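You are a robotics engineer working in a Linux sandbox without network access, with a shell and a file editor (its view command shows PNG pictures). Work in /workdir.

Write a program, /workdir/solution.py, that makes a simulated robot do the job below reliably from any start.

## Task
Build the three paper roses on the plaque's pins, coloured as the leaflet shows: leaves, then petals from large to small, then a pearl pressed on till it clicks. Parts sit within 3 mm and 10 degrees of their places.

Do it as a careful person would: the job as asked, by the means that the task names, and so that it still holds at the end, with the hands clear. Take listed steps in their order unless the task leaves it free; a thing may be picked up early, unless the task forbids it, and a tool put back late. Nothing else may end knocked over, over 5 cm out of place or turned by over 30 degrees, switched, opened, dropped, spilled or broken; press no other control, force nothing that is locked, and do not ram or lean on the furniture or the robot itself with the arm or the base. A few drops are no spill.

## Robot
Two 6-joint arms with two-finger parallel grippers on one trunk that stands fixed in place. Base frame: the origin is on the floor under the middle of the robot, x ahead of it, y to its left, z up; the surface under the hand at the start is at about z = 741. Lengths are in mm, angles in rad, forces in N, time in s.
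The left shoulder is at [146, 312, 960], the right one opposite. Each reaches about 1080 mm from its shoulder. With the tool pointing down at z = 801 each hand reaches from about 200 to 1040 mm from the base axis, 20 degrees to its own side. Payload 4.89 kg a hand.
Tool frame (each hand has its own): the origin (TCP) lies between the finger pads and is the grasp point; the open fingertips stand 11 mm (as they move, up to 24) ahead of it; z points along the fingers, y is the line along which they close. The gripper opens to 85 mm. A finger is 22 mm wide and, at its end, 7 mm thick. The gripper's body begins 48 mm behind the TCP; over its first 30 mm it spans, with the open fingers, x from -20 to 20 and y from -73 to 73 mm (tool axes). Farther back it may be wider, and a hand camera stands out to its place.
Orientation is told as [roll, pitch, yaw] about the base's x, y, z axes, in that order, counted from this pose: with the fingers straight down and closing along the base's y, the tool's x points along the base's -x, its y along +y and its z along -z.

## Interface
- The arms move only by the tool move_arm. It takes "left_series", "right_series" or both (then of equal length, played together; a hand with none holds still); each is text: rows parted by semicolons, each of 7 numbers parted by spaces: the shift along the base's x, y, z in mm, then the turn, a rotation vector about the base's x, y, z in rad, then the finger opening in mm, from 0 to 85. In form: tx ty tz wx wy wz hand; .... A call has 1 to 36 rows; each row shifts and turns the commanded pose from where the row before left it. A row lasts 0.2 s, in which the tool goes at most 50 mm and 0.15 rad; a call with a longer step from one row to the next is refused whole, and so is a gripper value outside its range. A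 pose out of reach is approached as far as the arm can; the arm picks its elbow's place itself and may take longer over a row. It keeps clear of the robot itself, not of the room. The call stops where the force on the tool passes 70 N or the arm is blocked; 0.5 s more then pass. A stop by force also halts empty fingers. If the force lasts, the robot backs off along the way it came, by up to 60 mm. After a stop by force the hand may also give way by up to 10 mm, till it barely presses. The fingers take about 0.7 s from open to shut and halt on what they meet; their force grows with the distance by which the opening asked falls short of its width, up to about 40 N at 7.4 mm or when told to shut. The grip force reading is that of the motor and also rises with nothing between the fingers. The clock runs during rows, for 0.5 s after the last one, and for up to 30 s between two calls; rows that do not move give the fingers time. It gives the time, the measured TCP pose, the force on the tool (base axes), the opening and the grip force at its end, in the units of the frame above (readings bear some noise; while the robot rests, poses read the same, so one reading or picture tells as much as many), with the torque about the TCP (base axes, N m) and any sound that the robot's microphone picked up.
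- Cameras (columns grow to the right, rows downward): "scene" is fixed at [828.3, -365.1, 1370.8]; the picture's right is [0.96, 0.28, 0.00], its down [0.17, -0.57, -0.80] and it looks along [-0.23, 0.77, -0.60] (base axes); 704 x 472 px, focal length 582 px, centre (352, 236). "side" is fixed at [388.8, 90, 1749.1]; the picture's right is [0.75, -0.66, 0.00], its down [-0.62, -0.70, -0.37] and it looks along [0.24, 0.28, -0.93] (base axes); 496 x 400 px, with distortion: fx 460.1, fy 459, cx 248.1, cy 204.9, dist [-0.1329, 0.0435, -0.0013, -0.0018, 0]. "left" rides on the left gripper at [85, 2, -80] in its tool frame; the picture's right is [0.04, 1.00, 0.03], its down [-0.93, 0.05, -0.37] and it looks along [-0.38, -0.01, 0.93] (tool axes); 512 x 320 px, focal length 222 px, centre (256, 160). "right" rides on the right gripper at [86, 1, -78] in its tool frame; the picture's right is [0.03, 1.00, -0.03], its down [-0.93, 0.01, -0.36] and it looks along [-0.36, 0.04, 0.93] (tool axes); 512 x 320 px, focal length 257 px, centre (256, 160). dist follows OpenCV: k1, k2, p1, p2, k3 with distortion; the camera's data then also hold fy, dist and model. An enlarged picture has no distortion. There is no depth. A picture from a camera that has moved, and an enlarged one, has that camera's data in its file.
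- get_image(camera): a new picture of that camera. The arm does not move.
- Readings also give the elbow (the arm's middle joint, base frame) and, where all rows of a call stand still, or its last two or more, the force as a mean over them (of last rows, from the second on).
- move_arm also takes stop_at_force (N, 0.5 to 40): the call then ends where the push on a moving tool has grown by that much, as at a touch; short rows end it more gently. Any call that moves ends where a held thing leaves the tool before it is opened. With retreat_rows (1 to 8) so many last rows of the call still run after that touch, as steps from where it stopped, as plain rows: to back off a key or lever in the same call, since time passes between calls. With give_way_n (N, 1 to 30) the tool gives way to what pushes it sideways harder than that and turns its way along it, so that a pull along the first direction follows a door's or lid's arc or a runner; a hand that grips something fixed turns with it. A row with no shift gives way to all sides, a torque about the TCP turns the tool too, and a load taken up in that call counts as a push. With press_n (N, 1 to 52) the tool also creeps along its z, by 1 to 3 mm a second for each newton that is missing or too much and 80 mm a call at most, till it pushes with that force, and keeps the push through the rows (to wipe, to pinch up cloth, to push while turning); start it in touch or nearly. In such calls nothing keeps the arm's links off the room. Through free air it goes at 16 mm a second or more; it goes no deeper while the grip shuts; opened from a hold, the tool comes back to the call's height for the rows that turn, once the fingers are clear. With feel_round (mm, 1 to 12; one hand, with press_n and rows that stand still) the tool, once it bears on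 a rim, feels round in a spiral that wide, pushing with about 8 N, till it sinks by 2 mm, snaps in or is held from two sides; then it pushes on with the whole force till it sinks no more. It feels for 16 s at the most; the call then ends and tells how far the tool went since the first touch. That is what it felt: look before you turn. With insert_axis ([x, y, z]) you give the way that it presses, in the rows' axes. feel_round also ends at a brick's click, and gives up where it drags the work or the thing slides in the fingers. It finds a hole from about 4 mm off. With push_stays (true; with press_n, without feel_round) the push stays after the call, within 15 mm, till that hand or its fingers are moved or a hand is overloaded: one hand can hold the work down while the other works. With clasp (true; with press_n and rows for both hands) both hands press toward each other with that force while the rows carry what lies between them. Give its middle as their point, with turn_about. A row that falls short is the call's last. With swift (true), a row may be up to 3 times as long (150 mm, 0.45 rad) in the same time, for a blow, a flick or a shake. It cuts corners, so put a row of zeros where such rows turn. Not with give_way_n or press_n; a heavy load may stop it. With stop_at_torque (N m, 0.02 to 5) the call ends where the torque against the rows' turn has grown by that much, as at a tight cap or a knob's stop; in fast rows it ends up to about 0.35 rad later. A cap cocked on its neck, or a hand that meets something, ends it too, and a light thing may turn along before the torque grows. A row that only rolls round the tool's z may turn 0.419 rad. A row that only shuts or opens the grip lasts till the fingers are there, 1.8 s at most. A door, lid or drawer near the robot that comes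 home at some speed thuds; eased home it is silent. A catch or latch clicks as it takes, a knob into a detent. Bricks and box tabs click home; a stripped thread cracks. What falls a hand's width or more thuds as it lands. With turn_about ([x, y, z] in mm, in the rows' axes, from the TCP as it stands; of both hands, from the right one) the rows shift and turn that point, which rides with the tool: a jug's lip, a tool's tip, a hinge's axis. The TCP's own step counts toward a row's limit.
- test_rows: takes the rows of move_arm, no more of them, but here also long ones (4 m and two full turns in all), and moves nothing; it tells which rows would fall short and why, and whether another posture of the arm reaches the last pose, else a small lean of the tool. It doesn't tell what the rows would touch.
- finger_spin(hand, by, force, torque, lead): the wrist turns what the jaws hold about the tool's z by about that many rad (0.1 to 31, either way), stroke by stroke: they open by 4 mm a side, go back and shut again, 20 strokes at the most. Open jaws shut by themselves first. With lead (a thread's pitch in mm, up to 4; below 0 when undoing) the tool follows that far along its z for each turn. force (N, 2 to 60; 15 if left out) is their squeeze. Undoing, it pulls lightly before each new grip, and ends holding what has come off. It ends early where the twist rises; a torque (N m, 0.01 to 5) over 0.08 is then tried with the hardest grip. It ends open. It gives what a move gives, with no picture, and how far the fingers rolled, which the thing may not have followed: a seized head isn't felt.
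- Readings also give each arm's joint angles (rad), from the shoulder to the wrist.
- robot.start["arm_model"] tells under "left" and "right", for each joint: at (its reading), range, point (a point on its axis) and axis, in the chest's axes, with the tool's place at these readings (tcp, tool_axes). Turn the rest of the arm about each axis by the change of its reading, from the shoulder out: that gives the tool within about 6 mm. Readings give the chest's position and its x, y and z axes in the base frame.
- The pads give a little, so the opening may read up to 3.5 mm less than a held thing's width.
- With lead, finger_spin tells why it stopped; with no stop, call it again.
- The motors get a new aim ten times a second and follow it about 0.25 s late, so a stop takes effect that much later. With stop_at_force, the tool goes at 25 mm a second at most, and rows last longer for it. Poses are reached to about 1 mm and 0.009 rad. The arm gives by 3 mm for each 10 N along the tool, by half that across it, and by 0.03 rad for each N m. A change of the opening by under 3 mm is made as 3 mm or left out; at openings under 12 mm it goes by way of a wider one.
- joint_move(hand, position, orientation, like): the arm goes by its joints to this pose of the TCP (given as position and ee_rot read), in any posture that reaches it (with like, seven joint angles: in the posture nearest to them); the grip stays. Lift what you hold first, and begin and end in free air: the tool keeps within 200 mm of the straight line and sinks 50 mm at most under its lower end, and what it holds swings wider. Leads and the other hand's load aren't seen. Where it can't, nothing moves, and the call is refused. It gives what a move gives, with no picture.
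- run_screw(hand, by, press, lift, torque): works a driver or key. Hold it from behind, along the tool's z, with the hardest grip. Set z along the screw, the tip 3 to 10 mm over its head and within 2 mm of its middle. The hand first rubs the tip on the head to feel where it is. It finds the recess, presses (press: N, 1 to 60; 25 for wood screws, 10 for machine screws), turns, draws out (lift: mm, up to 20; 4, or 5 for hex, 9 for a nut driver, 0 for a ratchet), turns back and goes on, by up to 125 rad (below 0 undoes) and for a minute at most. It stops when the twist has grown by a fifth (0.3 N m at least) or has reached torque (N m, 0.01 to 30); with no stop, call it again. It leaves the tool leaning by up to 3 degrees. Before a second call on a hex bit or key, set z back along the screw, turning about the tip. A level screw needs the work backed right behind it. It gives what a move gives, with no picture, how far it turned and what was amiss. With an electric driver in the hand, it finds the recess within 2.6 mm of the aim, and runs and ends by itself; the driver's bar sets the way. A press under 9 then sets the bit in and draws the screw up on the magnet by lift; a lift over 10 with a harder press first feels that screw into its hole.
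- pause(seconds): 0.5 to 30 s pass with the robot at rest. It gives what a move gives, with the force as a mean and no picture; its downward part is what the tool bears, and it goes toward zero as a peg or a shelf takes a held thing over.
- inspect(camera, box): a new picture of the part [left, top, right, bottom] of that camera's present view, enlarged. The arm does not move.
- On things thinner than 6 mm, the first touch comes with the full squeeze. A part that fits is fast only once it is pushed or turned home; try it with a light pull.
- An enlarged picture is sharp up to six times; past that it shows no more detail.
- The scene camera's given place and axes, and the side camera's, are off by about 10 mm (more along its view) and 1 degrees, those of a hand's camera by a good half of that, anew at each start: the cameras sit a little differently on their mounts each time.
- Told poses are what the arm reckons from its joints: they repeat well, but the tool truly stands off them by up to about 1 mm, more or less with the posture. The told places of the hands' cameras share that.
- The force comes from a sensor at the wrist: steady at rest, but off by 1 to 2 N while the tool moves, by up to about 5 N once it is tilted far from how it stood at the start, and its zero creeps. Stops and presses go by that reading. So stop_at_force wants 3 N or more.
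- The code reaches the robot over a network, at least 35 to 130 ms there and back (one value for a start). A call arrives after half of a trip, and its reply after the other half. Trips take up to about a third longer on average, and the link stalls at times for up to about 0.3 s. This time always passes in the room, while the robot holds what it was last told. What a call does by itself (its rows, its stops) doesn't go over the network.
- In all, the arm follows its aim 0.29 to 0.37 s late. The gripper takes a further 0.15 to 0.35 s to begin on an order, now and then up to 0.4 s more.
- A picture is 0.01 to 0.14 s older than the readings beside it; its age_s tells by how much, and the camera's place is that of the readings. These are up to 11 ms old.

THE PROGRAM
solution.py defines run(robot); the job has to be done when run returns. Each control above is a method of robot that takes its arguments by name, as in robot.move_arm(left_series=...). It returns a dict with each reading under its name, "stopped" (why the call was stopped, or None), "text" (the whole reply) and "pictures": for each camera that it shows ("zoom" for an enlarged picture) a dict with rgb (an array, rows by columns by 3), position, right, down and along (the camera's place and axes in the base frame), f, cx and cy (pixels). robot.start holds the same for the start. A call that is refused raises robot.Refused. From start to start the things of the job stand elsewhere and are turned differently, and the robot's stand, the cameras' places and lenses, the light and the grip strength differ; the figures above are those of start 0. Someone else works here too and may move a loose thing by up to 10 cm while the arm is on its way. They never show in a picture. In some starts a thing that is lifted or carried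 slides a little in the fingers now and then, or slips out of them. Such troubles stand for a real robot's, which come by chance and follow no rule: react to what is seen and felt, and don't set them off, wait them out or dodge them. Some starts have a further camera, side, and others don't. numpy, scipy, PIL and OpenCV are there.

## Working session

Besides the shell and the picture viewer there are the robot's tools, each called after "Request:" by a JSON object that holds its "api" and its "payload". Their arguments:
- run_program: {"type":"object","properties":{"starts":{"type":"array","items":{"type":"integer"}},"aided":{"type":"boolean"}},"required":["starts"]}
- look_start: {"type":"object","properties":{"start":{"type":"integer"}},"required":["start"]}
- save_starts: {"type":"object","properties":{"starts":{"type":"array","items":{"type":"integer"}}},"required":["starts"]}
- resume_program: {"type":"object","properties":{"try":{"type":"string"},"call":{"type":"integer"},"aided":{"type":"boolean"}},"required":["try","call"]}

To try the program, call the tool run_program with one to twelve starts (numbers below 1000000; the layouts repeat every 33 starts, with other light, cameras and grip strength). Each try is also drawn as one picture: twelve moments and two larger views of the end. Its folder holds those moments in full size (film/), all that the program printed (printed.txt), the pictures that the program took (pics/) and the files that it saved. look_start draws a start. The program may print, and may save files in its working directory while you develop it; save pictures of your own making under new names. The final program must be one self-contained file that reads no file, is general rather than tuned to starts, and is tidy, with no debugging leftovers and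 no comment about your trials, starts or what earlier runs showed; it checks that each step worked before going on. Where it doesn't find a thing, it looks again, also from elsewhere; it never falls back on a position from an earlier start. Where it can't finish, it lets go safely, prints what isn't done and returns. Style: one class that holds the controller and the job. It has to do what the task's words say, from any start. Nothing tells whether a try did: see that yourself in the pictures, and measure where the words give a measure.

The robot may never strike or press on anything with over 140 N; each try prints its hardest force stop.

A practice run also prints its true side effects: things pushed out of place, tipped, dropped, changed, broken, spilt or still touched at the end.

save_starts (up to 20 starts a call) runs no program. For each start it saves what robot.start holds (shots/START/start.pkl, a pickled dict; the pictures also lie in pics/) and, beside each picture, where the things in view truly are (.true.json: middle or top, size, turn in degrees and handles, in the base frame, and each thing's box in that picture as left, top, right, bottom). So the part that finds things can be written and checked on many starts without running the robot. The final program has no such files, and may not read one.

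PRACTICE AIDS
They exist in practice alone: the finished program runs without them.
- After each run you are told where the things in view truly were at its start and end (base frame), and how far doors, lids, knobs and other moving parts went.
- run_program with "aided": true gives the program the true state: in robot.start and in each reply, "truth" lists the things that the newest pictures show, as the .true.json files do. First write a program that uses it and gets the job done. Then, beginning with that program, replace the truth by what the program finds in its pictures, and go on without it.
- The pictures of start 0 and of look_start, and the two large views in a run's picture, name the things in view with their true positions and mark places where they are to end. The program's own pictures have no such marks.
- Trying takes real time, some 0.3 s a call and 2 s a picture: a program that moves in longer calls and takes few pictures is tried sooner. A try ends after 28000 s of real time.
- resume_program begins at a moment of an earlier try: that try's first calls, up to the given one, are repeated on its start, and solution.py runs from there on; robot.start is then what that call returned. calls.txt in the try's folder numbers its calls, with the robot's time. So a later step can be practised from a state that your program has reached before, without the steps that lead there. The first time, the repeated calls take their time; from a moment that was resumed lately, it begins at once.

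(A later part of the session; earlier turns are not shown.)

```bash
        return np.median(self.sample(view, rings)[0].reshape(-1, 3), 0) + 2

    def stands_out(self, view, place, outline, colour):
        """Share of an outline along which the colour is inside it but not outside."""
        outward = self.level(self.bearing(outline))
        rgb, seen = self.sample(view, np.array([place + outline + way * outward for way in (-2.2, 2.5, 5)]))
        shares = (rgb + 2) / (rgb + 2).sum(2, keepdims=True)
        unlike = np.linalg.norm(shares - colour / colour.sum(), axis=2)
        return np.mean(np.clip((unlike[1:].max(0) - unlike[0] - 0.01) / 0.04, 0, 1) * seen[2])

    def spot(self, view, centre, half, step=0.7):
        """All parts that a picture shows in a square around a centre, at that centre's height."""
        points = self.grid(centre + 9 * UP, half, step)
        rgb, seen = self.sample(view, points)
        edges = self.edges(rgb, 1.3) * ndimage.binary_erosion(seen, iterations=4)
        slant = (centre - view["place"]) / (centre - view["place"])[2]
        found = []
        for name, kind in KINDS.items():
            if name == "pearl":
                axes = [UP, *(self.lying_axis(turn) for turn in range(0, 360, 20))]
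                outlines = [self.pearl_shape(view["place"], centre, axis)[0] for axis in axes]
            else:
                spins = np.linspace(0, 360 / kind.petals, int(kind.notch * 1.5) + 1, endpoint=False)
                outlines = [self.rim_shape(name, spin)[0] for spin in spins]
            flat = [(line - (line[:, 2:] - 9) * slant)[:, :2] * [1, -1] / step for line in outlines]
            scores = np.array([self.outline_scores(edges, [line]) for line in flat])
            best = scores.max(0)
            for row, column in np.argwhere((best == ndimage.maximum_filter(best, 15)) & (best > 0.22)):
                place = points[row, column] - 9 * UP
                colour = self.ring_colour(view, place + 6 * UP, (0.3 * kind.radius, 0.7 * kind.radius))
                outline = outlines[scores[:, row, column].argmax()]
                found.append({"kind": name, "colour": self.colour_name(colour / self.white), "place": place,
                              "score": best[row, column] * self.stands_out(view, place, outline, colour)})
        return [part for part in found if part["score"] > 0.2 and self.plausible(part)]

    def plausible(self, part):
        colours = {"leaf": ["green"], "pearl": ["white"]}.get(part["kind"], ROSE_COLOURS)
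        point = np.r_[part["place"] + 9 * UP, 1]
        return (part["colour"] in colours and all((faces @ point).max() > -6 for faces in self.solids)
                and np.linalg.norm((self.pins - part["place"])[:, :2], axis=1).min() > 12)

    @staticmethod
    def apart(one, other):
        """Whether two finds can be different parts."""
        radii = [KINDS[part["kind"]].radius for part in (one, other)]
        return np.linalg.norm((one["place"] - other["place"])[:2]) > max(radii) + 0.3 * min(radii)

    def scan(self, centre, heading=None):
        """Look at a stretch of the table from above and renew what is known of the parts there."""
        centre = np.array([*centre[:2], self.table])
        self.go_to_see(centre, 360, heading=heading)
        view = self.zoom(centre, 135)
        rings = np.array([part["place"] + self.circle(KINDS[part["kind"]].radius + 12) for part in self.parts])
        shown = self.sample(view, rings)[1].all(1) & (abs(rings - centre).max((1, 2)) < 190) if self.parts else []
        finds = self.spot(view, centre, 190) + [part for part, seen in zip(self.parts, shown) if not seen]
        self.parts = []
        for part in sorted(finds, key=lambda find: -find["score"] * KINDS[find["kind"]].radius ** 0.5):
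            if all(self.apart(part, other) for other in self.parts):
                self.parts.append(part)

    def search(self, enough=lambda: False, heading=None):
        """Scan the table all around the plaque."""
        for ahead, left in ((-1, -1), (-1, 0), (-1, 1), (0, 1), (1, 1), (1, 0), (0, 0), (0, -1), (1, -1)):
            if enough():
                return
            self.scan(self.near_plaque(175 * ahead, 190 * left - 15), heading)

    def hub_shape(self):
        return [self.scale * self.circle(radius, HUB_HEIGHT) for radius in (HOLE_RADIUS, HUB_RADIUS)]

    def fit(self, view, place, shapes, reach, blur=1.5):
        """Which of several shapes lies best near a place: (score, its place, its index)."""
        results = [self.match(view, place, shape, reach, blur) for shape in shapes]
        index = int(np.argmax([score for score, _ in results]))
        return results[index][0], self.on_level(view, results[index][1], place[2]), index

    def fit_ring(self, kind, place, reach):
        """Close look at a leaf ring or cup: (score, middle of its foot, spin)."""
        view = self.zoom(place + 6 * UP, KINDS[kind].radius + reach + 2)
        hub, place, _ = self.fit(view, place, [self.hub_shape()], reach, 1.2)
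        spins = np.arange(0, 360 / KINDS[kind].petals, 3 if kind == "leaf" else 15)
        rim, _, index = self.fit(view, place, [self.rim_shape(kind, spin) for spin in spins], 1.5, 3.0)
        return min(hub, rim), place, spins[index]

    def standing_shape(self, view, place):
        cap = self.scale * self.circle(*PEARL_PROFILE[3][::-1])
        return [cap, *self.pearl_shape(view["place"], place, UP)]

    def fit_pearl(self, place, reach):
        """Close look at a pearl: (score, place, direction of its dome or None where it stands)."""
        view = self.zoom(place + 7 * UP, 14 + reach)
        standing = self.fit(view, place, [self.standing_shape(view, place)], reach, 2.0)
        turns = np.arange(0, 360, 10)
        for finer in (np.arange(-8, 9, 2), 0):
            shapes = [self.pearl_shape(view["place"], place, self.lying_axis(turn)) for turn in turns]
            score, found, index = self.fit(view, place, shapes, reach, 2.0)
            turns = turns[index] + finer
        return (*standing[:2], None) if standing[0] > score else (score, found, float(turns))

    def examine(self, part, reach=10.0):
        """Renew a part's place and turn from close by."""
        if part["kind"] == "pearl":
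            score, place, turn = self.fit_pearl(part["place"], reach)
        else:
            score, place, turn = self.fit_ring(part["kind"], part["place"], reach)
        if score < (0.36 if part["kind"] == "pearl" else 0.25):
            raise Trouble(f"the {part['kind']} part is not where it was seen")
        part.update(place=place, turn=turn)
''')
s=open('/workdir/src/f_parts.py').read(); i=s.rindex('    def ring_colour'); open('/workdir/src/f_parts.py','w').write(s[:i])
E
cat > src/g_handling.py <<'E'
    # ------------------------------------------------------------------ gripping

    def held_foot(self, grip, lean):
        """Middle of a part's foot in the tool frame, when it is gripped with this lean."""
        angle, side = np.radians(abs(lean)), 1 if lean >= 0 else -1
        ahead = grip.ahead
        if ahead is None:
            rise, slope = grip.contact * self.scale - grip.clear, max(np.tan(angle), 1e-6)
            ahead = (min(rise / slope, 22 / np.cos(angle) - rise * slope) - rise * slope) / 2
        corner = np.array([-11.0 * side, 0, self.finger_tip(grip.width * self.scale)])
        return corner + np.array([side * ahead, 0, -grip.clear]) @ self.frame(0, lean)

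    def best_pose(self, poses, cost, opening, posts, lifts=(0, 30, 60)):
        """Of several poses the one with the best mix of room and cost; it is also free from above."""
        poses = np.array(poses)
        room = np.min([self.clearance(self.raised(poses, lift), opening, posts=posts) for lift in lifts], 0)
        cost = np.where(room > 0, cost - 4 * np.sqrt(room.clip(0, 16)), np.inf)
        if np.isinf(cost.min()):
            raise Trouble("no room for the hand")
        return poses[cost.argmin()]

    def choose_grip(self, part, grip, headings=HEADINGS, dislike=0.0):
        poses = np.array([self.pose_with(self.held_foot(grip, lean), part["place"], heading, lean)
                          for lean in grip.leans for heading in headings])
        cost = abs(poses[:, 3] - 60) / 40 + abs(poses[:, 4] - grip.leans[0]) / 3
        cost += np.tile(np.zeros(len(headings)) + dislike, len(grip.leans))
        return self.best_pose(poses, cost, grip.width * self.scale + grip.spare, self.posts(part))

    def load_shape(self, kind, foot, lean):
        """Points around a held part, as balls of the tool frame."""
        ring = self.circle(KINDS[kind].width * self.scale / 2, 4)[::6]
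        points = foot + np.vstack([ring, ring * [0.5, 0.5, 0], [0, 0, 0]]) @ self.frame(0, lean)
        return np.c_[points, np.zeros(len(points))]

    def pick(self, part, grip, pose):
        """Take a part and lift it. Returns the middle of its foot in the tool frame."""
        foot, width = self.held_foot(grip, pose[4]), grip.width * self.scale
        turn = part.get("turn")
        self.opening = max(width + grip.spare, 2.2 * KINDS[part["kind"]].radius + 10)
        self.travel(self.raised(pose, 32))
        self.examine(part)
        if part["kind"] == "pearl" and ((turn is None) != (part["turn"] is None)
                                        or turn is not None and abs(self.wrap(part["turn"] - turn)) > 15):
            raise Trouble("the pearl has turned")
        place = part["place"]
        self.set_fingers(width + grip.spare)
        self.settle(foot, place + 20 * UP, 0.8)
        touched = self.lower(foot, place[2] + (2.5 if grip.feel else 0), step=4)
        if grip.feel and not touched:
            self.settle(foot, place + 2.5 * UP, 0.35)
            touched = self.lower(foot, place[2] - 4, 3, 0.5)
        if touched:
            if self.where(foot)[2] > place[2] + 2.2:
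                raise Trouble("the fingers met something too high")
            self.rise(0.4)
        elif part["kind"] == "pearl":
            self.settle(foot, place, 0.3)
        foot = (place - self.position) @ self.axes * [1, 0, 1]
        self.least_gap = width - grip.squeeze / 2 - 0.5
        self.set_fingers(width - grip.squeeze)
        self.parts = [other for other in self.parts if other is not part]
        self.check_grip()
        self.rise(6, 3)
        self.rise(self.table + 48 - place[2])
        self.check_grip()
        return foot

    def free_spots(self, near, radius):
        """Places of the bare table around the plaque, the nearest first."""
        spots = np.array([self.near_plaque(ahead, left)
                          for ahead in range(-190, 191, 20) for left in range(-220, 181, 20)])
        posts = self.posts()
        room = (np.linalg.norm(spots[:, None, :2] - posts[:, :2], axis=2) - posts[:, 2]).min(1)
        room = np.minimum(room, self.plaque_distance(spots, with_blocks=True))
        for faces in self.solids:
            room = np.minimum(room, (spots @ faces[:, :3].T + faces[:, 3]).max(1) - 50)
        spots = spots[room > radius]
        return spots[np.argsort(np.linalg.norm((spots - near)[:, :2], axis=1))]

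    def put_down(self, kind, grip, foot, lean, headings, dislike=0.0):
        """Set the held part on a free spot, with the fingers at the given lean; returns its record."""
        width = grip.width * self.scale
        corner = np.array([-11.0 if lean >= 0 else 11.0, 0, self.finger_tip(width)])
        spots = self.free_spots(self.near_plaque(-130, -60), KINDS[kind].radius + 28)[:24]
        poses = np.array([self.pose_with(corner, spot, heading, lean) for spot in spots for heading in headings])
        cost = np.add.outer(np.arange(len(spots)) / 5, abs(np.array(headings) - self.pose[3]) / 30 + dislike)
        pose = self.best_pose(poses, cost.ravel(), width + grip.spare, self.posts())
        self.travel(self.raised(pose, 22), self.load_shape(kind, foot, self.pose[4]), 30)
        if self.lower(corner, self.table + 2.5, step=4) or self.lower(corner, self.table - 4, 3, 0.5):
            self.rise(0.4)
        part = {"kind": kind, "place": np.array([*self.where(foot)[:2], self.table]), "score": 1.0}
        self.set_fingers(width + grip.spare)
        self.rise(35)
        self.parts.append(part)
        return part

    # ------------------------------------------------------------------ pearls

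    def look_from_above(self, part):
        self.opening = max(self.opening, 26.0)
        self.go_to_see(part["place"], 200, off_axis=24)
        self.examine(part)

    def stand_pearl(self, part):
        """Stand a lying pearl on its hole; where the hand can't get at it so, first lay it elsewhere."""
        headings = np.array([(part["turn"] + 180) % 360 + lap + extra
                             for lap in (-360, 0, 360) for extra in (0, -5, 5, -10, 10)])
        try:
            pose = self.choose_grip(part, PEARL_TIPPING, headings, abs(self.wrap(headings - part["turn"] - 180)))
        except Trouble:
            return self.relay_pearl(part)
        middle = self.pick(part, PEARL_TIPPING, pose) + 6.1 * UP @ self.frame(0, pose[4])
        return self.put_down("pearl", PEARL_TIPPING, middle, pose[4] - 90 + PEARL_SLOPE, HEADINGS)

    def relay_pearl(self, part):
        """Lay a pearl on a free spot with its hole pointing where the fingers can well point."""
        headings = np.arange(-20, 420, 5)
        askew = abs(self.wrap(headings - part["turn"], 180))
        pose = self.choose_grip(part, PEARL_CARRYING, headings, np.minimum(askew, 110 - askew) / 2)
        foot = self.pick(part, PEARL_CARRYING, pose)
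        hole = self.wrap(part["turn"] + 180 - pose[3])
        if self.reading["left_opening"] < 14 * self.scale:
            hole = 180 * round(hole / 180)
        return self.put_down("pearl", PEARL_CARRYING, foot, pose[4], headings, abs(self.wrap(headings + hole - 75)) / 3)

    def press_pearl(self, pin):
        """Press on the pearl with shut fingers, harder and harder, until it clicks."""
        tip = np.array([0, 0, self.finger_tip(0)])
        top = np.array([*self.pins[pin, :2], self.seat(4) + PEARL_LENGTH * self.scale])
        poses = np.array([self.pose_with(tip, top + 12 * UP, heading, lean)
                          for heading in HEADINGS for lean in (0, 4, 8, 12)])
        pose = self.best_pose(poses, abs(poses[:, 3] - self.pose[3]) / 40 + 2 * poses[:, 4], 0, self.posts())
        self.set_fingers(0)
        self.travel(pose)
        self.settle(tip, top + 12 * UP, 1.0)
        if not self.lower(tip, top[2] - 3):
            self.rise(30)
            raise Trouble("no pearl is felt on the pin")
        for _ in range(30):
            if "snap" in self.heard or abs(self.reading["left_wrist_force"][2]) > 56:
                break
            if self.follow([self.raised(self.pose, -1.5)], rest=1):
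                break
        self.rise(45)
        return "snap" in self.heard

    # ------------------------------------------------------------------ threading

    def sight_pin(self, pin):
        """Renew a pin's place from close by, since the plaque has some play."""
        tip = self.pins[pin]
        view = self.zoom(tip, 14)
        length = min(20, tip[2] - self.seat(self.built[pin]))
        score, found, _ = self.fit(view, tip, [self.pin_shape(view, tip, length)], 2.5, 1.0)
        if score > 0.25:
            self.pins[pin] = found

    def sight_held(self, kind, foot, reach):
        """Where a held part's foot truly is in the tool frame; None if it does not show upright."""
        place = self.where(foot)
        view = self.zoom(place + 8 * UP, 10 + reach)
        shape = self.standing_shape(view, place)[:1] if kind == "pearl" else self.hub_shape()
        score, place, _ = self.fit(view, place, [shape], reach)
        return (place - self.position) @ self.axes if score > 0.25 else None

    def thread(self, pin, kind, grip, foot):
        """Lower the held part over a pin and let go of it there."""
        layer, lean, width = self.built[pin], self.pose[4], grip.width * self.scale
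        seat = np.array([*self.pins[pin, :2], self.seat(layer)])
        posts = self.posts()
        others = posts[np.linalg.norm(posts[:, :2] - seat[:2], axis=1) > 1]
        poses = np.array([self.pose_with(foot, seat + 4 * UP, heading, lean) for heading in HEADINGS])
        behind = np.c_[-(KINDS[kind].radius + 16) * self.level(poses[:, 3]), np.zeros((len(poses), 2))]
        waiting = self.raised(poses + behind, self.pins[pin, 2] + 6 - seat[2])
        load = self.load_shape(kind, foot, lean)
        cost = abs(poses[:, 3] - self.pose[3]) / 40 + 100 * (self.clearance(waiting, width, load) < 3)
        pose = self.best_pose(poses, cost, width + 8, others)
        self.travel(waiting[list(HEADINGS).index(pose[3])], load, 30)
        self.sight_pin(pin)
        self.heard = ""
        for attempt in range(4):
            tip = self.pins[pin] + np.r_[self.random.normal(size=2), 0] * 0.3 * attempt
            self.settle(foot, tip + 8 * UP, 1.5)
            foot = self.sight_held(kind, foot, 8)
            if foot is None:
                raise Trouble("the part has shifted in the fingers")
            self.settle(foot, tip + 3 * UP, 0.3)
            self.lower(foot, tip[2] - 6, step=1)
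            if self.where(foot)[2] < tip[2] - 3.5:
                break
            self.rise(8)
            self.check_grip()
        else:
            raise Trouble("the part does not go over the pin")
        self.lower(foot, seat[2] + 0.5, 4, 3)
        self.set_fingers(width + (8 if kind != "leaf" else 5))
        self.rise(self.pins[pin, 2] + 28 - self.where(foot)[2])

    def is_seated(self, pin, kind, layer):
        """Look, a little from the side, whether the part sits at its height on the pin."""
        seat = np.array([*self.pins[pin, :2], self.seat(layer)])
        self.go_to_see(seat, 210, off_axis=15, slant=20)
        if kind == "pearl":
            view = self.zoom(seat + 10 * UP, 18)
            return self.fit(view, seat, [self.standing_shape(view, seat)], 2.0, 2.0)[0] > 0.25
        return self.fit_ring(kind, seat, 1.4)[0] > 0.25

E
cat > src/h_job.py <<'E'
    # ------------------------------------------------------------------ the job

    def fetch(self, kind, colour, pin):
        """The best seen loose part of a kind and colour; it is searched for where none is known."""
        def known():
            return [part for part in self.parts if (part["kind"], part["colour"]) == (kind, colour)]

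        self.search(known)
        self.search(known, heading=120)
        if not known():
            raise Trouble(f"no {colour} {kind} part is to be seen")
        return min(known(), key=lambda part: np.linalg.norm(part["place"] - self.pins[pin])
                   - 3000 * min(part["score"], 0.4))

    def take_pearl(self, part):
        for _ in range(5):
            self.look_from_above(part)
            if part["turn"] is None:
                return self.pick(part, PEARL_UPRIGHT, self.choose_grip(part, PEARL_UPRIGHT))
            part = self.stand_pearl(part)
            part["colour"] = "white"
        raise Trouble("the pearl does not stand")

    def add_layer(self, pin, kind):
        colour = {"leaf": "green", "pearl": "white"}.get(kind, self.colours[pin])
        part = self.fetch(kind, colour, pin)
        if kind == "pearl":
            grip, foot = PEARL_UPRIGHT, self.take_pearl(part)
        else:
            grip = LEAF_HUB if kind == "leaf" else CUP_RIM._replace(width=KINDS[kind].width)
            foot = self.pick(part, grip, self.choose_grip(part, grip))
        self.thread(pin, kind, grip, foot)
        layer = self.built[pin]
        self.built[pin] += 1
        if not self.is_seated(pin, kind, layer):
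            self.built[pin] = layer
            raise Trouble("the part is not seen on its seat")
        if kind == "pearl" and not self.press_pearl(pin):
            print("no click")

    def recover(self):
        here = self.where(np.array([0, 0, 20.0]))
        self.set_fingers(min(85, self.gap() + 8))
        self.rise(max(0, self.table + 70 - here[2]))
        self.scan(here)

    def build(self):
        self.survey()
        for layer, kind in enumerate(KINDS):
            for pin in range(3):
                for _ in range(4):
                    if self.built[pin] != layer:
                        break
                    try:
                        self.add_layer(pin, kind)
                    except Trouble as trouble:
                        print(f"rose {pin + 1}, {kind}: {trouble}")
                        self.recover()
        self.rise(60)
        print("built", self.built)


def run(robot):
    RoseBuilder(robot).build()
E
python3 - <<'E'
import sys; sys.path.insert(0,'/workdir/dev')
from ed import *
sub('''

class Trouble''','''
# A grip: the part's width, how much wider the fingers open and how much narrower they shut; how high
# the pads' lowest corner stands over the part's foot; how far the part's middle lies ahead of that
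# corner, or else the height at which it meets the pads' middle; whether the fingers feel for the
# ground first; and the leans that work, the best first.
Grip = namedtuple("Grip", "width spare squeeze clear ahead contact feel leans")
LEAF_HUB = Grip(12.8, 4.0, 3.0, 2.4, 0.6, None, True, (40, 45, 50, 55))
CUP_RIM = Grip(None, 10.0, 6.0, 1.5, None, 11.0, False, (35, 30, 40, 45, 50, 55, 25, 15))
PEARL_TIPPING = Grip(12.6, 12.0, 4.6, 0.0, 1.8, None, True, (52, 48, 55, 44))
PEARL_CARRYING = Grip(12.6, 15.0, 4.6, 0.0, None, 6.3, True, (20, 10, 30, 40, 50, 55))
PEARL_UPRIGHT = Grip(12.6, 10.0, 5.6, 5.0, None, PEARL_BEAD, False, (30, 35, 40, 45, 50))


class Trouble''')
sub('''        self.heard = ""
        self.random''','''        self.heard = ""
        self.least_gap = 0.0
        self.random''')
E
cat > dev/trace.py <<'E'

def _short(x):
    if isinstance(x, dict): return '{%s %s %s %s}' % (x.get('kind'), x.get('colour'), _short(x.get('place')), _short(x.get('turn', ''))) if 'kind' in x else 'view'
    if isinstance(x, np.ndarray): return '[' + ' '.join('%.1f' % v for v in x.ravel()) + ']' if x.size <= 9 else 'arr'
    if isinstance(x, (float, np.floating)): return '%.2f' % x
    if isinstance(x, Grip): return 'G%.0f/%.0f' % (x.width, x.spare)
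    if isinstance(x, (tuple, list)): return '(' + ' '.join(map(_short, x)) + ')' if len(x) < 5 else 'list'
    return str(x)[:60]
def _wrap(name):
    f = getattr(RoseBuilder, name)
    def g(self, *a, **k):
        old = self.robot.tag; self.robot.tag = name
        if name == 'add_layer': log('=====', self.robot.n, *a)
        try:
            r = f(self, *a, **k)
        except Trouble as e:
            log(self.robot.n, name, 'TROUBLE', e); raise
        finally: self.robot.tag = old
        extra = ''
        if name in ('settle', 'lower'): extra = 'err ' + _short(self.where(a[0]) - a[1] if name == 'settle' else self.where(a[0])[2] - a[1]); a = a[1:]
        if name in ('set_fingers', 'pick'): extra = '%.1f %.1fN' % (self.reading['left_opening'], self.reading['left_gripper_force'])
        if name == 'fit': extra = 'd' + _short((r[1] - a[1])[:2]); a = (old, a[3])
        if name == 'scan': extra = len(self.parts)
        if name in ('examine', 'is_seated', 'sight_held') and self.robot.truth:
            p = a[0]['place'] + [0, 0, 6] if name == 'examine' else np.r_[self.pins[a[0], :2], self.seat(a[2]) + 6] if name == 'is_seated' else self.where(a[1] if r is None else r) + [0, 0, 6]
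            t = min((t for t in self.robot.truth if 'plaque' not in t['name']), key=lambda t: np.linalg.norm(t['centre'] - p)); extra = 'TRUE %s %s yaw %s tilt %s' % (t['name'][:5], _short(t['centre'] - p), t['yaw'], t['tilt'])
        if name == 'survey': extra = '\n'.join([str((round(self.table, 1), round(self.scale, 3), self.colours)), *['%s %.2f' % (_short(p), p['score']) for p in self.parts]])
        if name in ('survey', 'add_layer'): _pk.dump({k: v for k, v in self.__dict__.items() if k != 'robot'}, open('state%s.pkl' % ('' if name == 'survey' else self.robot.n), 'wb'))
        log(self.robot.n, name, *map(_short, a), '->', _short(r), extra)
        return r
    setattr(RoseBuilder, name, g)
for _n in 'survey add_layer scan examine fit pick choose_grip put_down thread sight_pin sight_held is_seated press_pearl settle lower set_fingers'.split():
    if hasattr(RoseBuilder, _n): _wrap(_n)
_follow = RoseBuilder.follow
def _f(self, *a, **k):
    r = _follow(self, *a, **k); s = [l for l in self.reading['text'].split('\n') if 'heard' in l]
    if s or (r and 'as was asked' not in r): log(self.robot.n, '   !!', (r or '')[:100], s, self.reading['left_wrist_force'], self.reading['left_opening'])
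    return r
RoseBuilder.follow = _f
def run(robot):
    RoseBuilder(Rec(robot)).build()
E
python3 dev/build.py dev/rec.py dev/trace.py; cat > /tmp/t9.py <<'E'
import sys; sys.path.insert(0,'/workdir/dev')
from ld import *
for s in (3,5,7,9,10,17,19):
    R=Run(f'/workdir/runs/019_start{s}'); b=R.b; st=pickle.load(open(R.d+'/state.pkl','rb')); st.pop('posts'); b.__dict__.update(st)
    T=[t for t in R.T.values() if any(k in t['name'] for k in('leaf r','petal','pearl'))]
    b.go_to_see=lambda *a,**k:None
    for v in R.views('tile'):
        b.zoom=lambda *a:v; b.scan(b.on_level(v,[256,160],b.table))
    out=[]
    for p in b.parts:
        t=min(T,key=lambda t:np.linalg.norm(p['place'][:2]-t['centre'][:2])); d=np.linalg.norm(p['place'][:2]-t['centre'][:2])
        g=LEAF_HUB if p['kind']=='leaf' else PEARL_CARRYING if p['kind']=='pearl' else CUP_RIM._replace(width=KINDS[p['kind']].width)
        try: q=b.choose_grip(p,g); q='%d/%d/%d'%(*q[3:],b.clearance(q,g.width+g.spare,posts=b.posts(p))[0])
        except Trouble: q='NOGRIP'
        out.append('%s%s %.2f %s'%('' if d<3 and t['name'].startswith(p['kind']) else 'BAD(%d,%d)'%(d,b.plaque_distance(p['place'])),p['kind'][:2]+p['colour'][:2],p['score'],q))
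    print(s,len(out),', '.join(out))
E
python3 /tmp/t9.py
```

```text
3 20 legr 0.62 120/40/20, smpu 0.88 60/35/25, legr 0.58 70/40/24, legr 0.58 60/40/24, lapu 0.60 50/35/16, mepu 0.67 230/35/19, mepi 0.60 110/35/17, lapi 0.51 40/35/12, meye 0.57 60/35/22, pewh 0.65 60/20/26, pewh 0.64 50/20/19, smpi 0.47 80/35/5, pewh 0.56 80/20/15, laye 0.22 90/35/14, smye 0.29 60/35/24, BAD(65,99)meye 0.22 110/35/18, BAD(96,-6)pewh 0.26 NOGRIP, BAD(135,-9)pewh 0.24 NOGRIP, BAD(43,-4)pewh 0.24 NOGRIP, BAD(124,-7)pewh 0.23 NOGRIP
5 19 legr 0.72 60/40/24, lapi 0.74 60/35/26, legr 0.69 20/40/10, mepu 0.76 40/35/14, lapu 0.62 80/35/16, smpu 0.79 70/35/14, legr 0.54 60/40/24, mepi 0.63 60/35/11, smpi 0.69 40/35/7, meye 0.55 60/35/25, smye 0.65 80/35/17, laye 0.43 50/35/16, pewh 0.71 30/20/12, pewh 0.60 40/20/2, pewh 0.50 60/20/21, BAD(38,28)smye 0.23 40/35/1, BAD(81,-5)pewh 0.26 NOGRIP, BAD(62,-6)pewh 0.25 NOGRIP, BAD(250,316)pewh 0.20 110/30/25
7 21 laye 0.75 60/35/26, mepi 0.79 260/35/14, legr 0.65 120/40/19, legr 0.63 60/40/24, lapu 0.65 40/35/11, legr 0.58 280/40/24, smpu 0.83 60/35/24, meye 0.67 70/35/16, smye 0.81 50/35/11, mepu 0.65 60/35/15, lapi 0.56 60/35/22, pewh 0.70 60/20/26, pewh 0.59 60/20/22, pewh 0.58 60/20/15, smpi 0.28 60/35/5, BAD(88,15)meye 0.21 180/35/2, BAD(84,-5)pewh 0.28 NOGRIP, BAD(86,-7)pewh 0.27 NOGRIP, BAD(83,-5)pewh 0.25 NOGRIP, BAD(246,318)pewh 0.24 120/20/16, BAD(134,-5)pewh 0.21 NOGRIP
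9 19 lapu 0.68 60/35/14, mepu 0.76 60/35/10, legr 0.57 20/40/19, smpu 0.81 70/35/11, legr 0.54 20/40/14, mepi 0.63 40/35/8, laye 0.54 80/35/20, meye 0.61 60/35/25, lapi 0.53 40/35/14, smye 0.69 260/35/5, legr 0.44 70/40/18, smpi 0.54 100/35/3, pewh 0.62 -10/20/14, pewh 0.60 120/20/12, BAD(3,48)pewh 0.55 20/20/12, BAD(68,-6)pewh 0.26 NOGRIP, BAD(91,-6)pewh 0.23 NOGRIP, BAD(55,-6)pewh 0.21 NOGRIP, BAD(80,-7)pewh 0.20 NOGRIP
10 19 legr 0.70 0/40/9, lapu 0.70 10/35/16, laye 0.69 60/35/15, legr 0.66 60/40/24, legr 0.65 60/40/24, meye 0.71 60/35/25, mepu 0.71 60/35/9, smye 0.70 60/35/25, lapi 0.50 60/35/26, smpu 0.67 60/35/25, pewh 0.66 30/20/16, pewh 0.61 60/20/15, mepi 0.37 10/35/14, pewh 0.57 80/20/10, BAD(57,26)smye 0.22 160/35/6, BAD(100,-5)pewh 0.26 NOGRIP, BAD(100,-6)pewh 0.23 NOGRIP, BAD(71,-6)pewh 0.21 NOGRIP, BAD(197,315)pewh 0.20 120/20/25
17 17 laye 0.67 60/35/26, legr 0.61 0/40/17, lapu 0.63 80/45/12, legr 0.59 280/40/18, legr 0.57 60/40/24, mepu 0.64 60/35/15, lapi 0.55 60/35/17, meye 0.62 0/35/15, smye 0.68 100/35/14, smpu 0.56 40/35/11, mepi 0.40 60/35/25, pewh 0.61 40/20/9, pewh 0.59 10/20/26, pewh 0.55 0/20/5, BAD(37,-5)pewh 0.23 NOGRIP, BAD(42,-5)pewh 0.22 NOGRIP, BAD(81,-5)pewh 0.21 NOGRIP
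19 18 legr 0.72 60/40/24, legr 0.66 -10/40/24, lapu 0.67 60/35/23, lapi 0.62 70/35/14, mepu 0.70 -10/35/20, legr 0.55 60/40/19, smye 0.76 60/35/11, smpu 0.66 0/35/12, smpi 0.65 50/35/11, mepi 0.50 20/35/14, laye 0.42 50/35/15, pewh 0.66 10/30/16, pewh 0.66 60/20/15, pewh 0.61 10/20/12, meye 0.25 0/35/11, BAD(81,-5)pewh 0.24 NOGRIP, BAD(62,-6)pewh 0.22 NOGRIP, BAD(100,-5)pewh 0.22 NOGRIP
```

```bash
cd /workdir && ls && wc -l src/*.py dev/*.py && cat src/a_head.py src/b_geometry.py
```

```text
dev
pics
runs
shots
solution.py
src
start0
    85 src/a_head.py
   176 src/b_geometry.py
   103 src/c_motion.py
   127 src/d_pictures.py
    85 src/e_calib.py
   235 src/e_room.py
   144 src/f_parts.py
   207 src/g_handling.py
    64 src/h_job.py
    56 dev/base.py
     6 dev/build.py
    15 dev/ed.py
    36 dev/ld.py
    13 dev/mont.py
    11 dev/pk.py
    10 dev/reach.py
    18 dev/rec.py
  1226 dev/roses.py
    15 dev/stats.py
    18 dev/t_collect.py
    41 dev/trace.py
  2691 total
"""Build three paper roses on the plaque's pins with the left arm.

A pose is (x, y, z, heading, lean): the TCP in mm, the compass direction in degrees toward which
the hand's camera stands out, and how many degrees the fingers are swung from straight down toward
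that direction. The heading is not wrapped, so it also tells how far the wrist is wound.
"""
from collections import namedtuple

import cv2
import numpy as np
from scipy import ndimage
from scipy.optimize import least_squares
from scipy.spatial import ConvexHull, cKDTree
from scipy.spatial.transform import Rotation

UP = np.array([0.0, 0.0, 1.0])
TOOL_DOWN = np.diag([-1.0, 1.0, -1.0])
NOMINAL_TABLE = 741.0
PARKED_RIGHT = np.array([350.0, -450.0, 1100.0])

PLAQUE_SIZE = (225.0, 88.0)
PLAQUE_TOP = 11.0
PIN_TOP = 42.3
PIN_PITCH = 72.6
PIN_OFFSET = 9.4
PIN_RADIUS = 1.8
HEADINGS = range(-20, 420, 10)
# Where the camera looks for the stereo map: ahead of and left of the plaque, distance, slant, heading.
STATIONS = ((270, 60, 470, 35, 30), (250, -170, 470, 35, 25), (150, -330, 420, 15, 20),
            (-60, -280, 410, -14, 180), (-60, -60, 410, -14, 180))

# Parts in the order of building: width to grip, height, and the outline's radius, petals and notches.
Kind = namedtuple("Kind", "width height radius petals notch roundness")
KINDS = {"leaf": Kind(53.0, 9.0, 25.8, 5, 7.3, 1.5),
         "large": Kind(48.0, 12.0, 23.8, 6, 1.8, 2.8),
         "medium": Kind(37.0, 13.0, 18.1, 5, 1.0, 2.3),
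         "small": Kind(26.0, 13.0, 12.4, 4, 0.1, 2.0),
         "pearl": Kind(12.6, 13.0, 7.0, 0, 0.0, 0.0)}
HUB_RADIUS = 6.4
HUB_HEIGHT = 5.85
HOLE_RADIUS = 2.3
PEARL_LENGTH = 18.6
PEARL_PROFILE = ((0.0, 5.65), (10.0, 5.75), (13.7, 6.1), (16.9, 4.7), (18.6, 0.0))
PEARL_BEAD = 12.5
PEARL_SLOPE = 3.5
HUES = {"pink": 340, "yellow": 49, "purple": 270, "green": 115}
ROSE_COLOURS = ("pink", "yellow", "purple")

# A grip: the part's width, how much wider the fingers open and how much narrower they shut; how high
# the pads' lowest corner stands over the part's foot; how far the part's middle lies ahead of that
# corner, or else the height at which it meets the pads' middle; whether the fingers feel for the
# ground first; and the leans that work, the best first.
Grip = namedtuple("Grip", "width spare squeeze clear ahead contact feel leans")
LEAF_HUB = Grip(12.8, 4.0, 3.0, 2.4, 0.6, None, True, (40, 45, 50, 55))
CUP_RIM = Grip(None, 10.0, 6.0, 1.5, None, 11.0, False, (35, 30, 40, 45, 50, 55, 25, 15))
PEARL_TIPPING = Grip(12.6, 12.0, 4.6, 0.0, 1.8, None, True, (52, 48, 55, 44))
PEARL_CARRYING = Grip(12.6, 15.0, 4.6, 0.0, None, 6.3, True, (20, 10, 30, 40, 50, 55))
PEARL_UPRIGHT = Grip(12.6, 10.0, 5.6, 5.0, None, PEARL_BEAD, False, (30, 35, 40, 45, 50))


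class Trouble(Exception):
    """A step did not work."""


class RoseBuilder:
    def __init__(self, robot):
        self.robot = robot
        self.reading = robot.start
        self.opening = 85.0
        self.measure_arm()
        self.resync()
        self.table = NOMINAL_TABLE
        self.solids = []
        self.plaque = None
        self.parts = []
        self.built = [0, 0, 0]
        self.heard = ""
        self.least_gap = 0.0
        self.random = np.random.default_rng(0)
        self.mount_shift = np.zeros(3)
        self.mount_turn = np.eye(3)
        self.mount = self.in_tool_frame(self.as_view(robot.start["pictures"]["left"]), robot.start)
        self.pins = np.zeros((0, 3))
        self.scale = 1.0

    # ------------------------------------------------------------------ geometry

    @staticmethod
    def level(degrees):
        """Horizontal unit vector(s) of a compass direction."""
        angle = np.radians(degrees)
        return np.stack([np.cos(angle), np.sin(angle), np.zeros_like(angle)], -1)

    @staticmethod
    def bearing(vector):
        return np.degrees(np.arctan2(vector[..., 1], vector[..., 0]))

    @staticmethod
    def wrap(degrees, period=360.0):
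        return (degrees + period / 2) % period - period / 2

    def frame(self, heading, lean):
        """Tool axes, as columns, of one or many poses."""
        ahead = self.level(heading)
        lean = np.radians(lean)[..., None]
        x = ahead * np.cos(lean) + UP * np.sin(lean)
        z = ahead * np.sin(lean) - UP * np.cos(lean)
        return np.stack([x, np.cross(z, x), z], -1)

    def pose_with(self, tool_point, place, heading, lean):
        """The pose that puts a point of the tool frame at a place."""
        return np.array([*(place - self.frame(heading, lean) @ tool_point), heading, lean])

    @staticmethod
    def raised(pose, height):
        return pose + np.array([0, 0, height, 0, 0])

    @staticmethod
    def finger_tip(opening):
        """How far the fingertips stand ahead of the TCP."""
        return float(np.interp(opening, [0, 13, 25, 40, 50, 60, 72, 85],
                               [23.8, 24.0, 23.5, 22.2, 20.7, 18.6, 15.3, 10.8]))

    def measure_arm(self):
        """Take the link lengths of the left arm from its model."""
        model = self.robot.start["arm_model"]["left"]
        base, shoulder, _, elbow, wrist, knuckle, flange = np.array(model["point"])
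        hinge, swivel = np.array(model["axis"])[[1, 5]]
        self.base = base + self.robot.start["chest position"]
        self.upper_arm = np.linalg.norm(np.cross(elbow - shoulder, hinge))
        self.forearm = np.linalg.norm(np.cross(wrist - elbow, hinge))
        self.arm_offset = abs((knuckle - base) @ hinge)
        self.wrist_across = abs((knuckle - wrist) @ hinge)
        self.wrist_along = (flange - knuckle) @ swivel
        self.hand_length = np.linalg.norm(model["tcp"] - knuckle - self.wrist_along * swivel)
        self.roll_limit = np.degrees(model["range"][6][1])

    def arm_shape(self, poses):
        """Points along the arm for each pose, and the slack (about mm) left in reach and wrist."""
        axes = self.frame(poses[:, 3], poses[:, 4])
        centre = poses[:, :3] - self.hand_length * axes[..., 2]
        out = centre - self.base
        span = np.hypot(out[:, 0], out[:, 1])
        swing = self.bearing(out) + np.degrees(np.arcsin(np.minimum(1, self.arm_offset / span)))
        ahead, right = self.level(swing), self.level(swing - 90)
        swivel = np.cross(right, axes[..., 2])
        spread = np.linalg.norm(swivel, axis=1)
        swivel /= spread[:, None]
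        knuckle = centre - self.wrist_along * swivel
        wrist = knuckle - self.wrist_across * right
        far, high = np.sum((wrist - self.base) * ahead, 1), wrist[:, 2] - self.base[2]
        reach = np.hypot(far, high)
        bend = (reach ** 2 + self.upper_arm ** 2 - self.forearm ** 2) / (2 * reach * self.upper_arm)
        rise = (np.arctan2(high, far) + np.arccos(np.clip(bend, -1, 1)))[:, None]
        elbow = self.base + self.upper_arm * (ahead * np.cos(rise) + UP * np.sin(rise))
        roll = np.degrees(np.arccos(np.clip(-np.sum(axes[..., 0] * swivel, 1), -1, 1)))
        roll = np.where(abs(poses[:, 3] - swing - 180) < 180, roll, 180)
        slack = np.min([self.upper_arm + self.forearm - 12 - reach, reach - 260, far - 60,
                        span - 220, 4 * (self.roll_limit - 2 - roll), 200 * (spread - 0.45)], 0)
        links = [np.linspace(elbow, wrist, 6), np.linspace(wrist, knuckle, 3), centre[None]]
        return np.concatenate(links).swapaxes(0, 1), slack

    def hand_shape(self, opening):
        """Balls (x, y, z, radius) in the tool frame that cover the hand."""
        half, tip = opening / 2, self.finger_tip(opening)
        balls = [(*(self.lens()["place"] + [0, 0, -22]), 29), (50, 0, -115, 22), (-38, 0, -104, 28)]
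        balls += [(0, 0, z, 42) for z in (-100, -130, -165, -200)]
        for side in (-1, 1):
            for x in (-11, -4, 4, 11):
                balls += [(x, side * (half + y), tip - back, 0) for y, back in
                          ((0, 0), (7, 0), (13, 6), (0, 12), (13, 14), (0, 24), (14, 24))]
            balls.append((0, side * (half + 8), tip - 44, 19))
            balls += [(0, side * y, z, 22) for y in (15, 42 + opening / 9) for z in (-50, -78)]
        return np.array(balls, float)

    def posts(self, without=None):
        """Upright cylinders (x, y, radius, top) around the loose parts, the pins and the roses."""
        posts = [(*part["place"][:2], max(KINDS[part["kind"]].width, 19) * self.scale / 2 + 2,
                  part["place"][2] + (20 if part["kind"] == "pearl" else 14))
                 for part in self.parts if part is not without]
        for pin, count in zip(self.pins, self.built):
            posts.append((*pin[:2], 3, pin[2]))
            for layer, kind in enumerate(list(KINDS.values())[:count]):
                posts.append((*pin[:2], kind.width * self.scale / 2 + 1,
                              self.seat(layer) + (kind.height if kind.petals else PEARL_LENGTH + 2)))
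        return np.array(posts).reshape(-1, 4)

    def seat(self, layer):
        """Height at which the foot of a rose's layer rests."""
        return self.table + self.scale * (PLAQUE_TOP + layer * HUB_HEIGHT)

    def clearance(self, poses, opening, load=None, posts=None):
        """Room (mm) that each pose leaves; below zero it collides or cannot be reached."""
        poses = np.atleast_2d(poses)
        posts = self.posts() if posts is None else posts
        hand = self.hand_shape(opening)
        if load is not None:
            hand = np.vstack([hand, load])
        arm, room = self.arm_shape(poses)
        near = poses[:, None, :3] + hand[:, :3] @ self.frame(poses[:, 3], poses[:, 4]).swapaxes(1, 2)
        radius = hand[:, 3]
        bulky = radius > 0
        room = np.minimum(room, (near[:, bulky, 2] - radius[bulky] - self.table).min(1))
        if len(posts):
            aside = np.linalg.norm(near[:, :, None, :2] - posts[:, :2], axis=-1) - posts[:, 2]
            above = near[:, :, None, 2] - posts[:, 3]
            room = np.minimum(room, (np.maximum(aside, above).min(2) - radius).min(1))
        if self.plaque:
            aside = self.plaque_distance(near, with_blocks=True) - 2
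            room = np.minimum(room, (np.maximum(aside, near[..., 2] - self.seat(0)) - radius).min(1))
        points = np.concatenate([near, arm], 1)
        radius = np.concatenate([radius, np.full(arm.shape[1], 66.0)])
        for faces in self.solids:
            outside = (points @ faces[:, :3].T + faces[:, 3]).max(2)
            room = np.minimum(room, (outside - radius).min(1))
        return room

    @staticmethod
    def in_steps(corners, step):
        """Poses along straight legs, at most one row apart."""
        poses = [corners[0]]
        for a, b in zip(corners, corners[1:]):
            count = max(np.linalg.norm(b[:3] - a[:3]) / step, np.hypot(*(b[3:] - a[3:])) / 7.5)
            poses.extend(np.linspace(a, b, int(np.ceil(count)) + 1)[1:])
        return np.array(poses)

    def route(self, goal, opening, load=None):
        """Corners of a free way from here to the goal."""
        start = self.pose
        ends = self.clearance(np.array([start, goal]), opening, load)

        def free(corners):
            poses = self.in_steps(corners, 15)
            gone = np.r_[0, np.cumsum(np.linalg.norm(np.diff(poses, axis=0), axis=1))]
            needed = np.minimum(ends[0] - 1 + gone / 20, ends[1] - 1 + (gone[-1] - gone) / 20)
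            return np.all(self.clearance(poses, opening, load) >= np.minimum(needed, 6))

        def length(corners):
            return np.linalg.norm(np.diff(corners, axis=0) * [1, 1, 2, 1, 4], axis=1).sum()

        if free([start, goal]):
            return [start, goal]
        ways = []
        for _ in range(400):
            wide = self.random.uniform(0.1, 1)
            aside = self.random.normal(size=5) * [160, 160, 0, 0, 0] * wide
            top = max(start[2], goal[2]) + self.random.uniform(0, 220) * wide
            lifted = [self.raised(end, self.random.choice([0, 0.5, 1]) * (top - end[2]))
                      for end in (start, goal)]
            middle = []
            for share, turned in np.sort(self.random.uniform(-0.4, 1.4, (2, 2)).clip(0, 1), 0):
                corner = start + (goal - start) * [share, share, 0, turned, share] + aside
                corner[2] = top
                corner[4] *= 1 - wide * self.random.integers(2)
                middle.append(corner)
            ways.append([start, lifted[0], *middle, lifted[1], goal])
        for corners in sorted(ways, key=length):
            if self.clearance(np.array(corners[2:4]), opening, load).min() > 0 and free(corners):
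                return corners
        raise Trouble("no free way for the arm")
```

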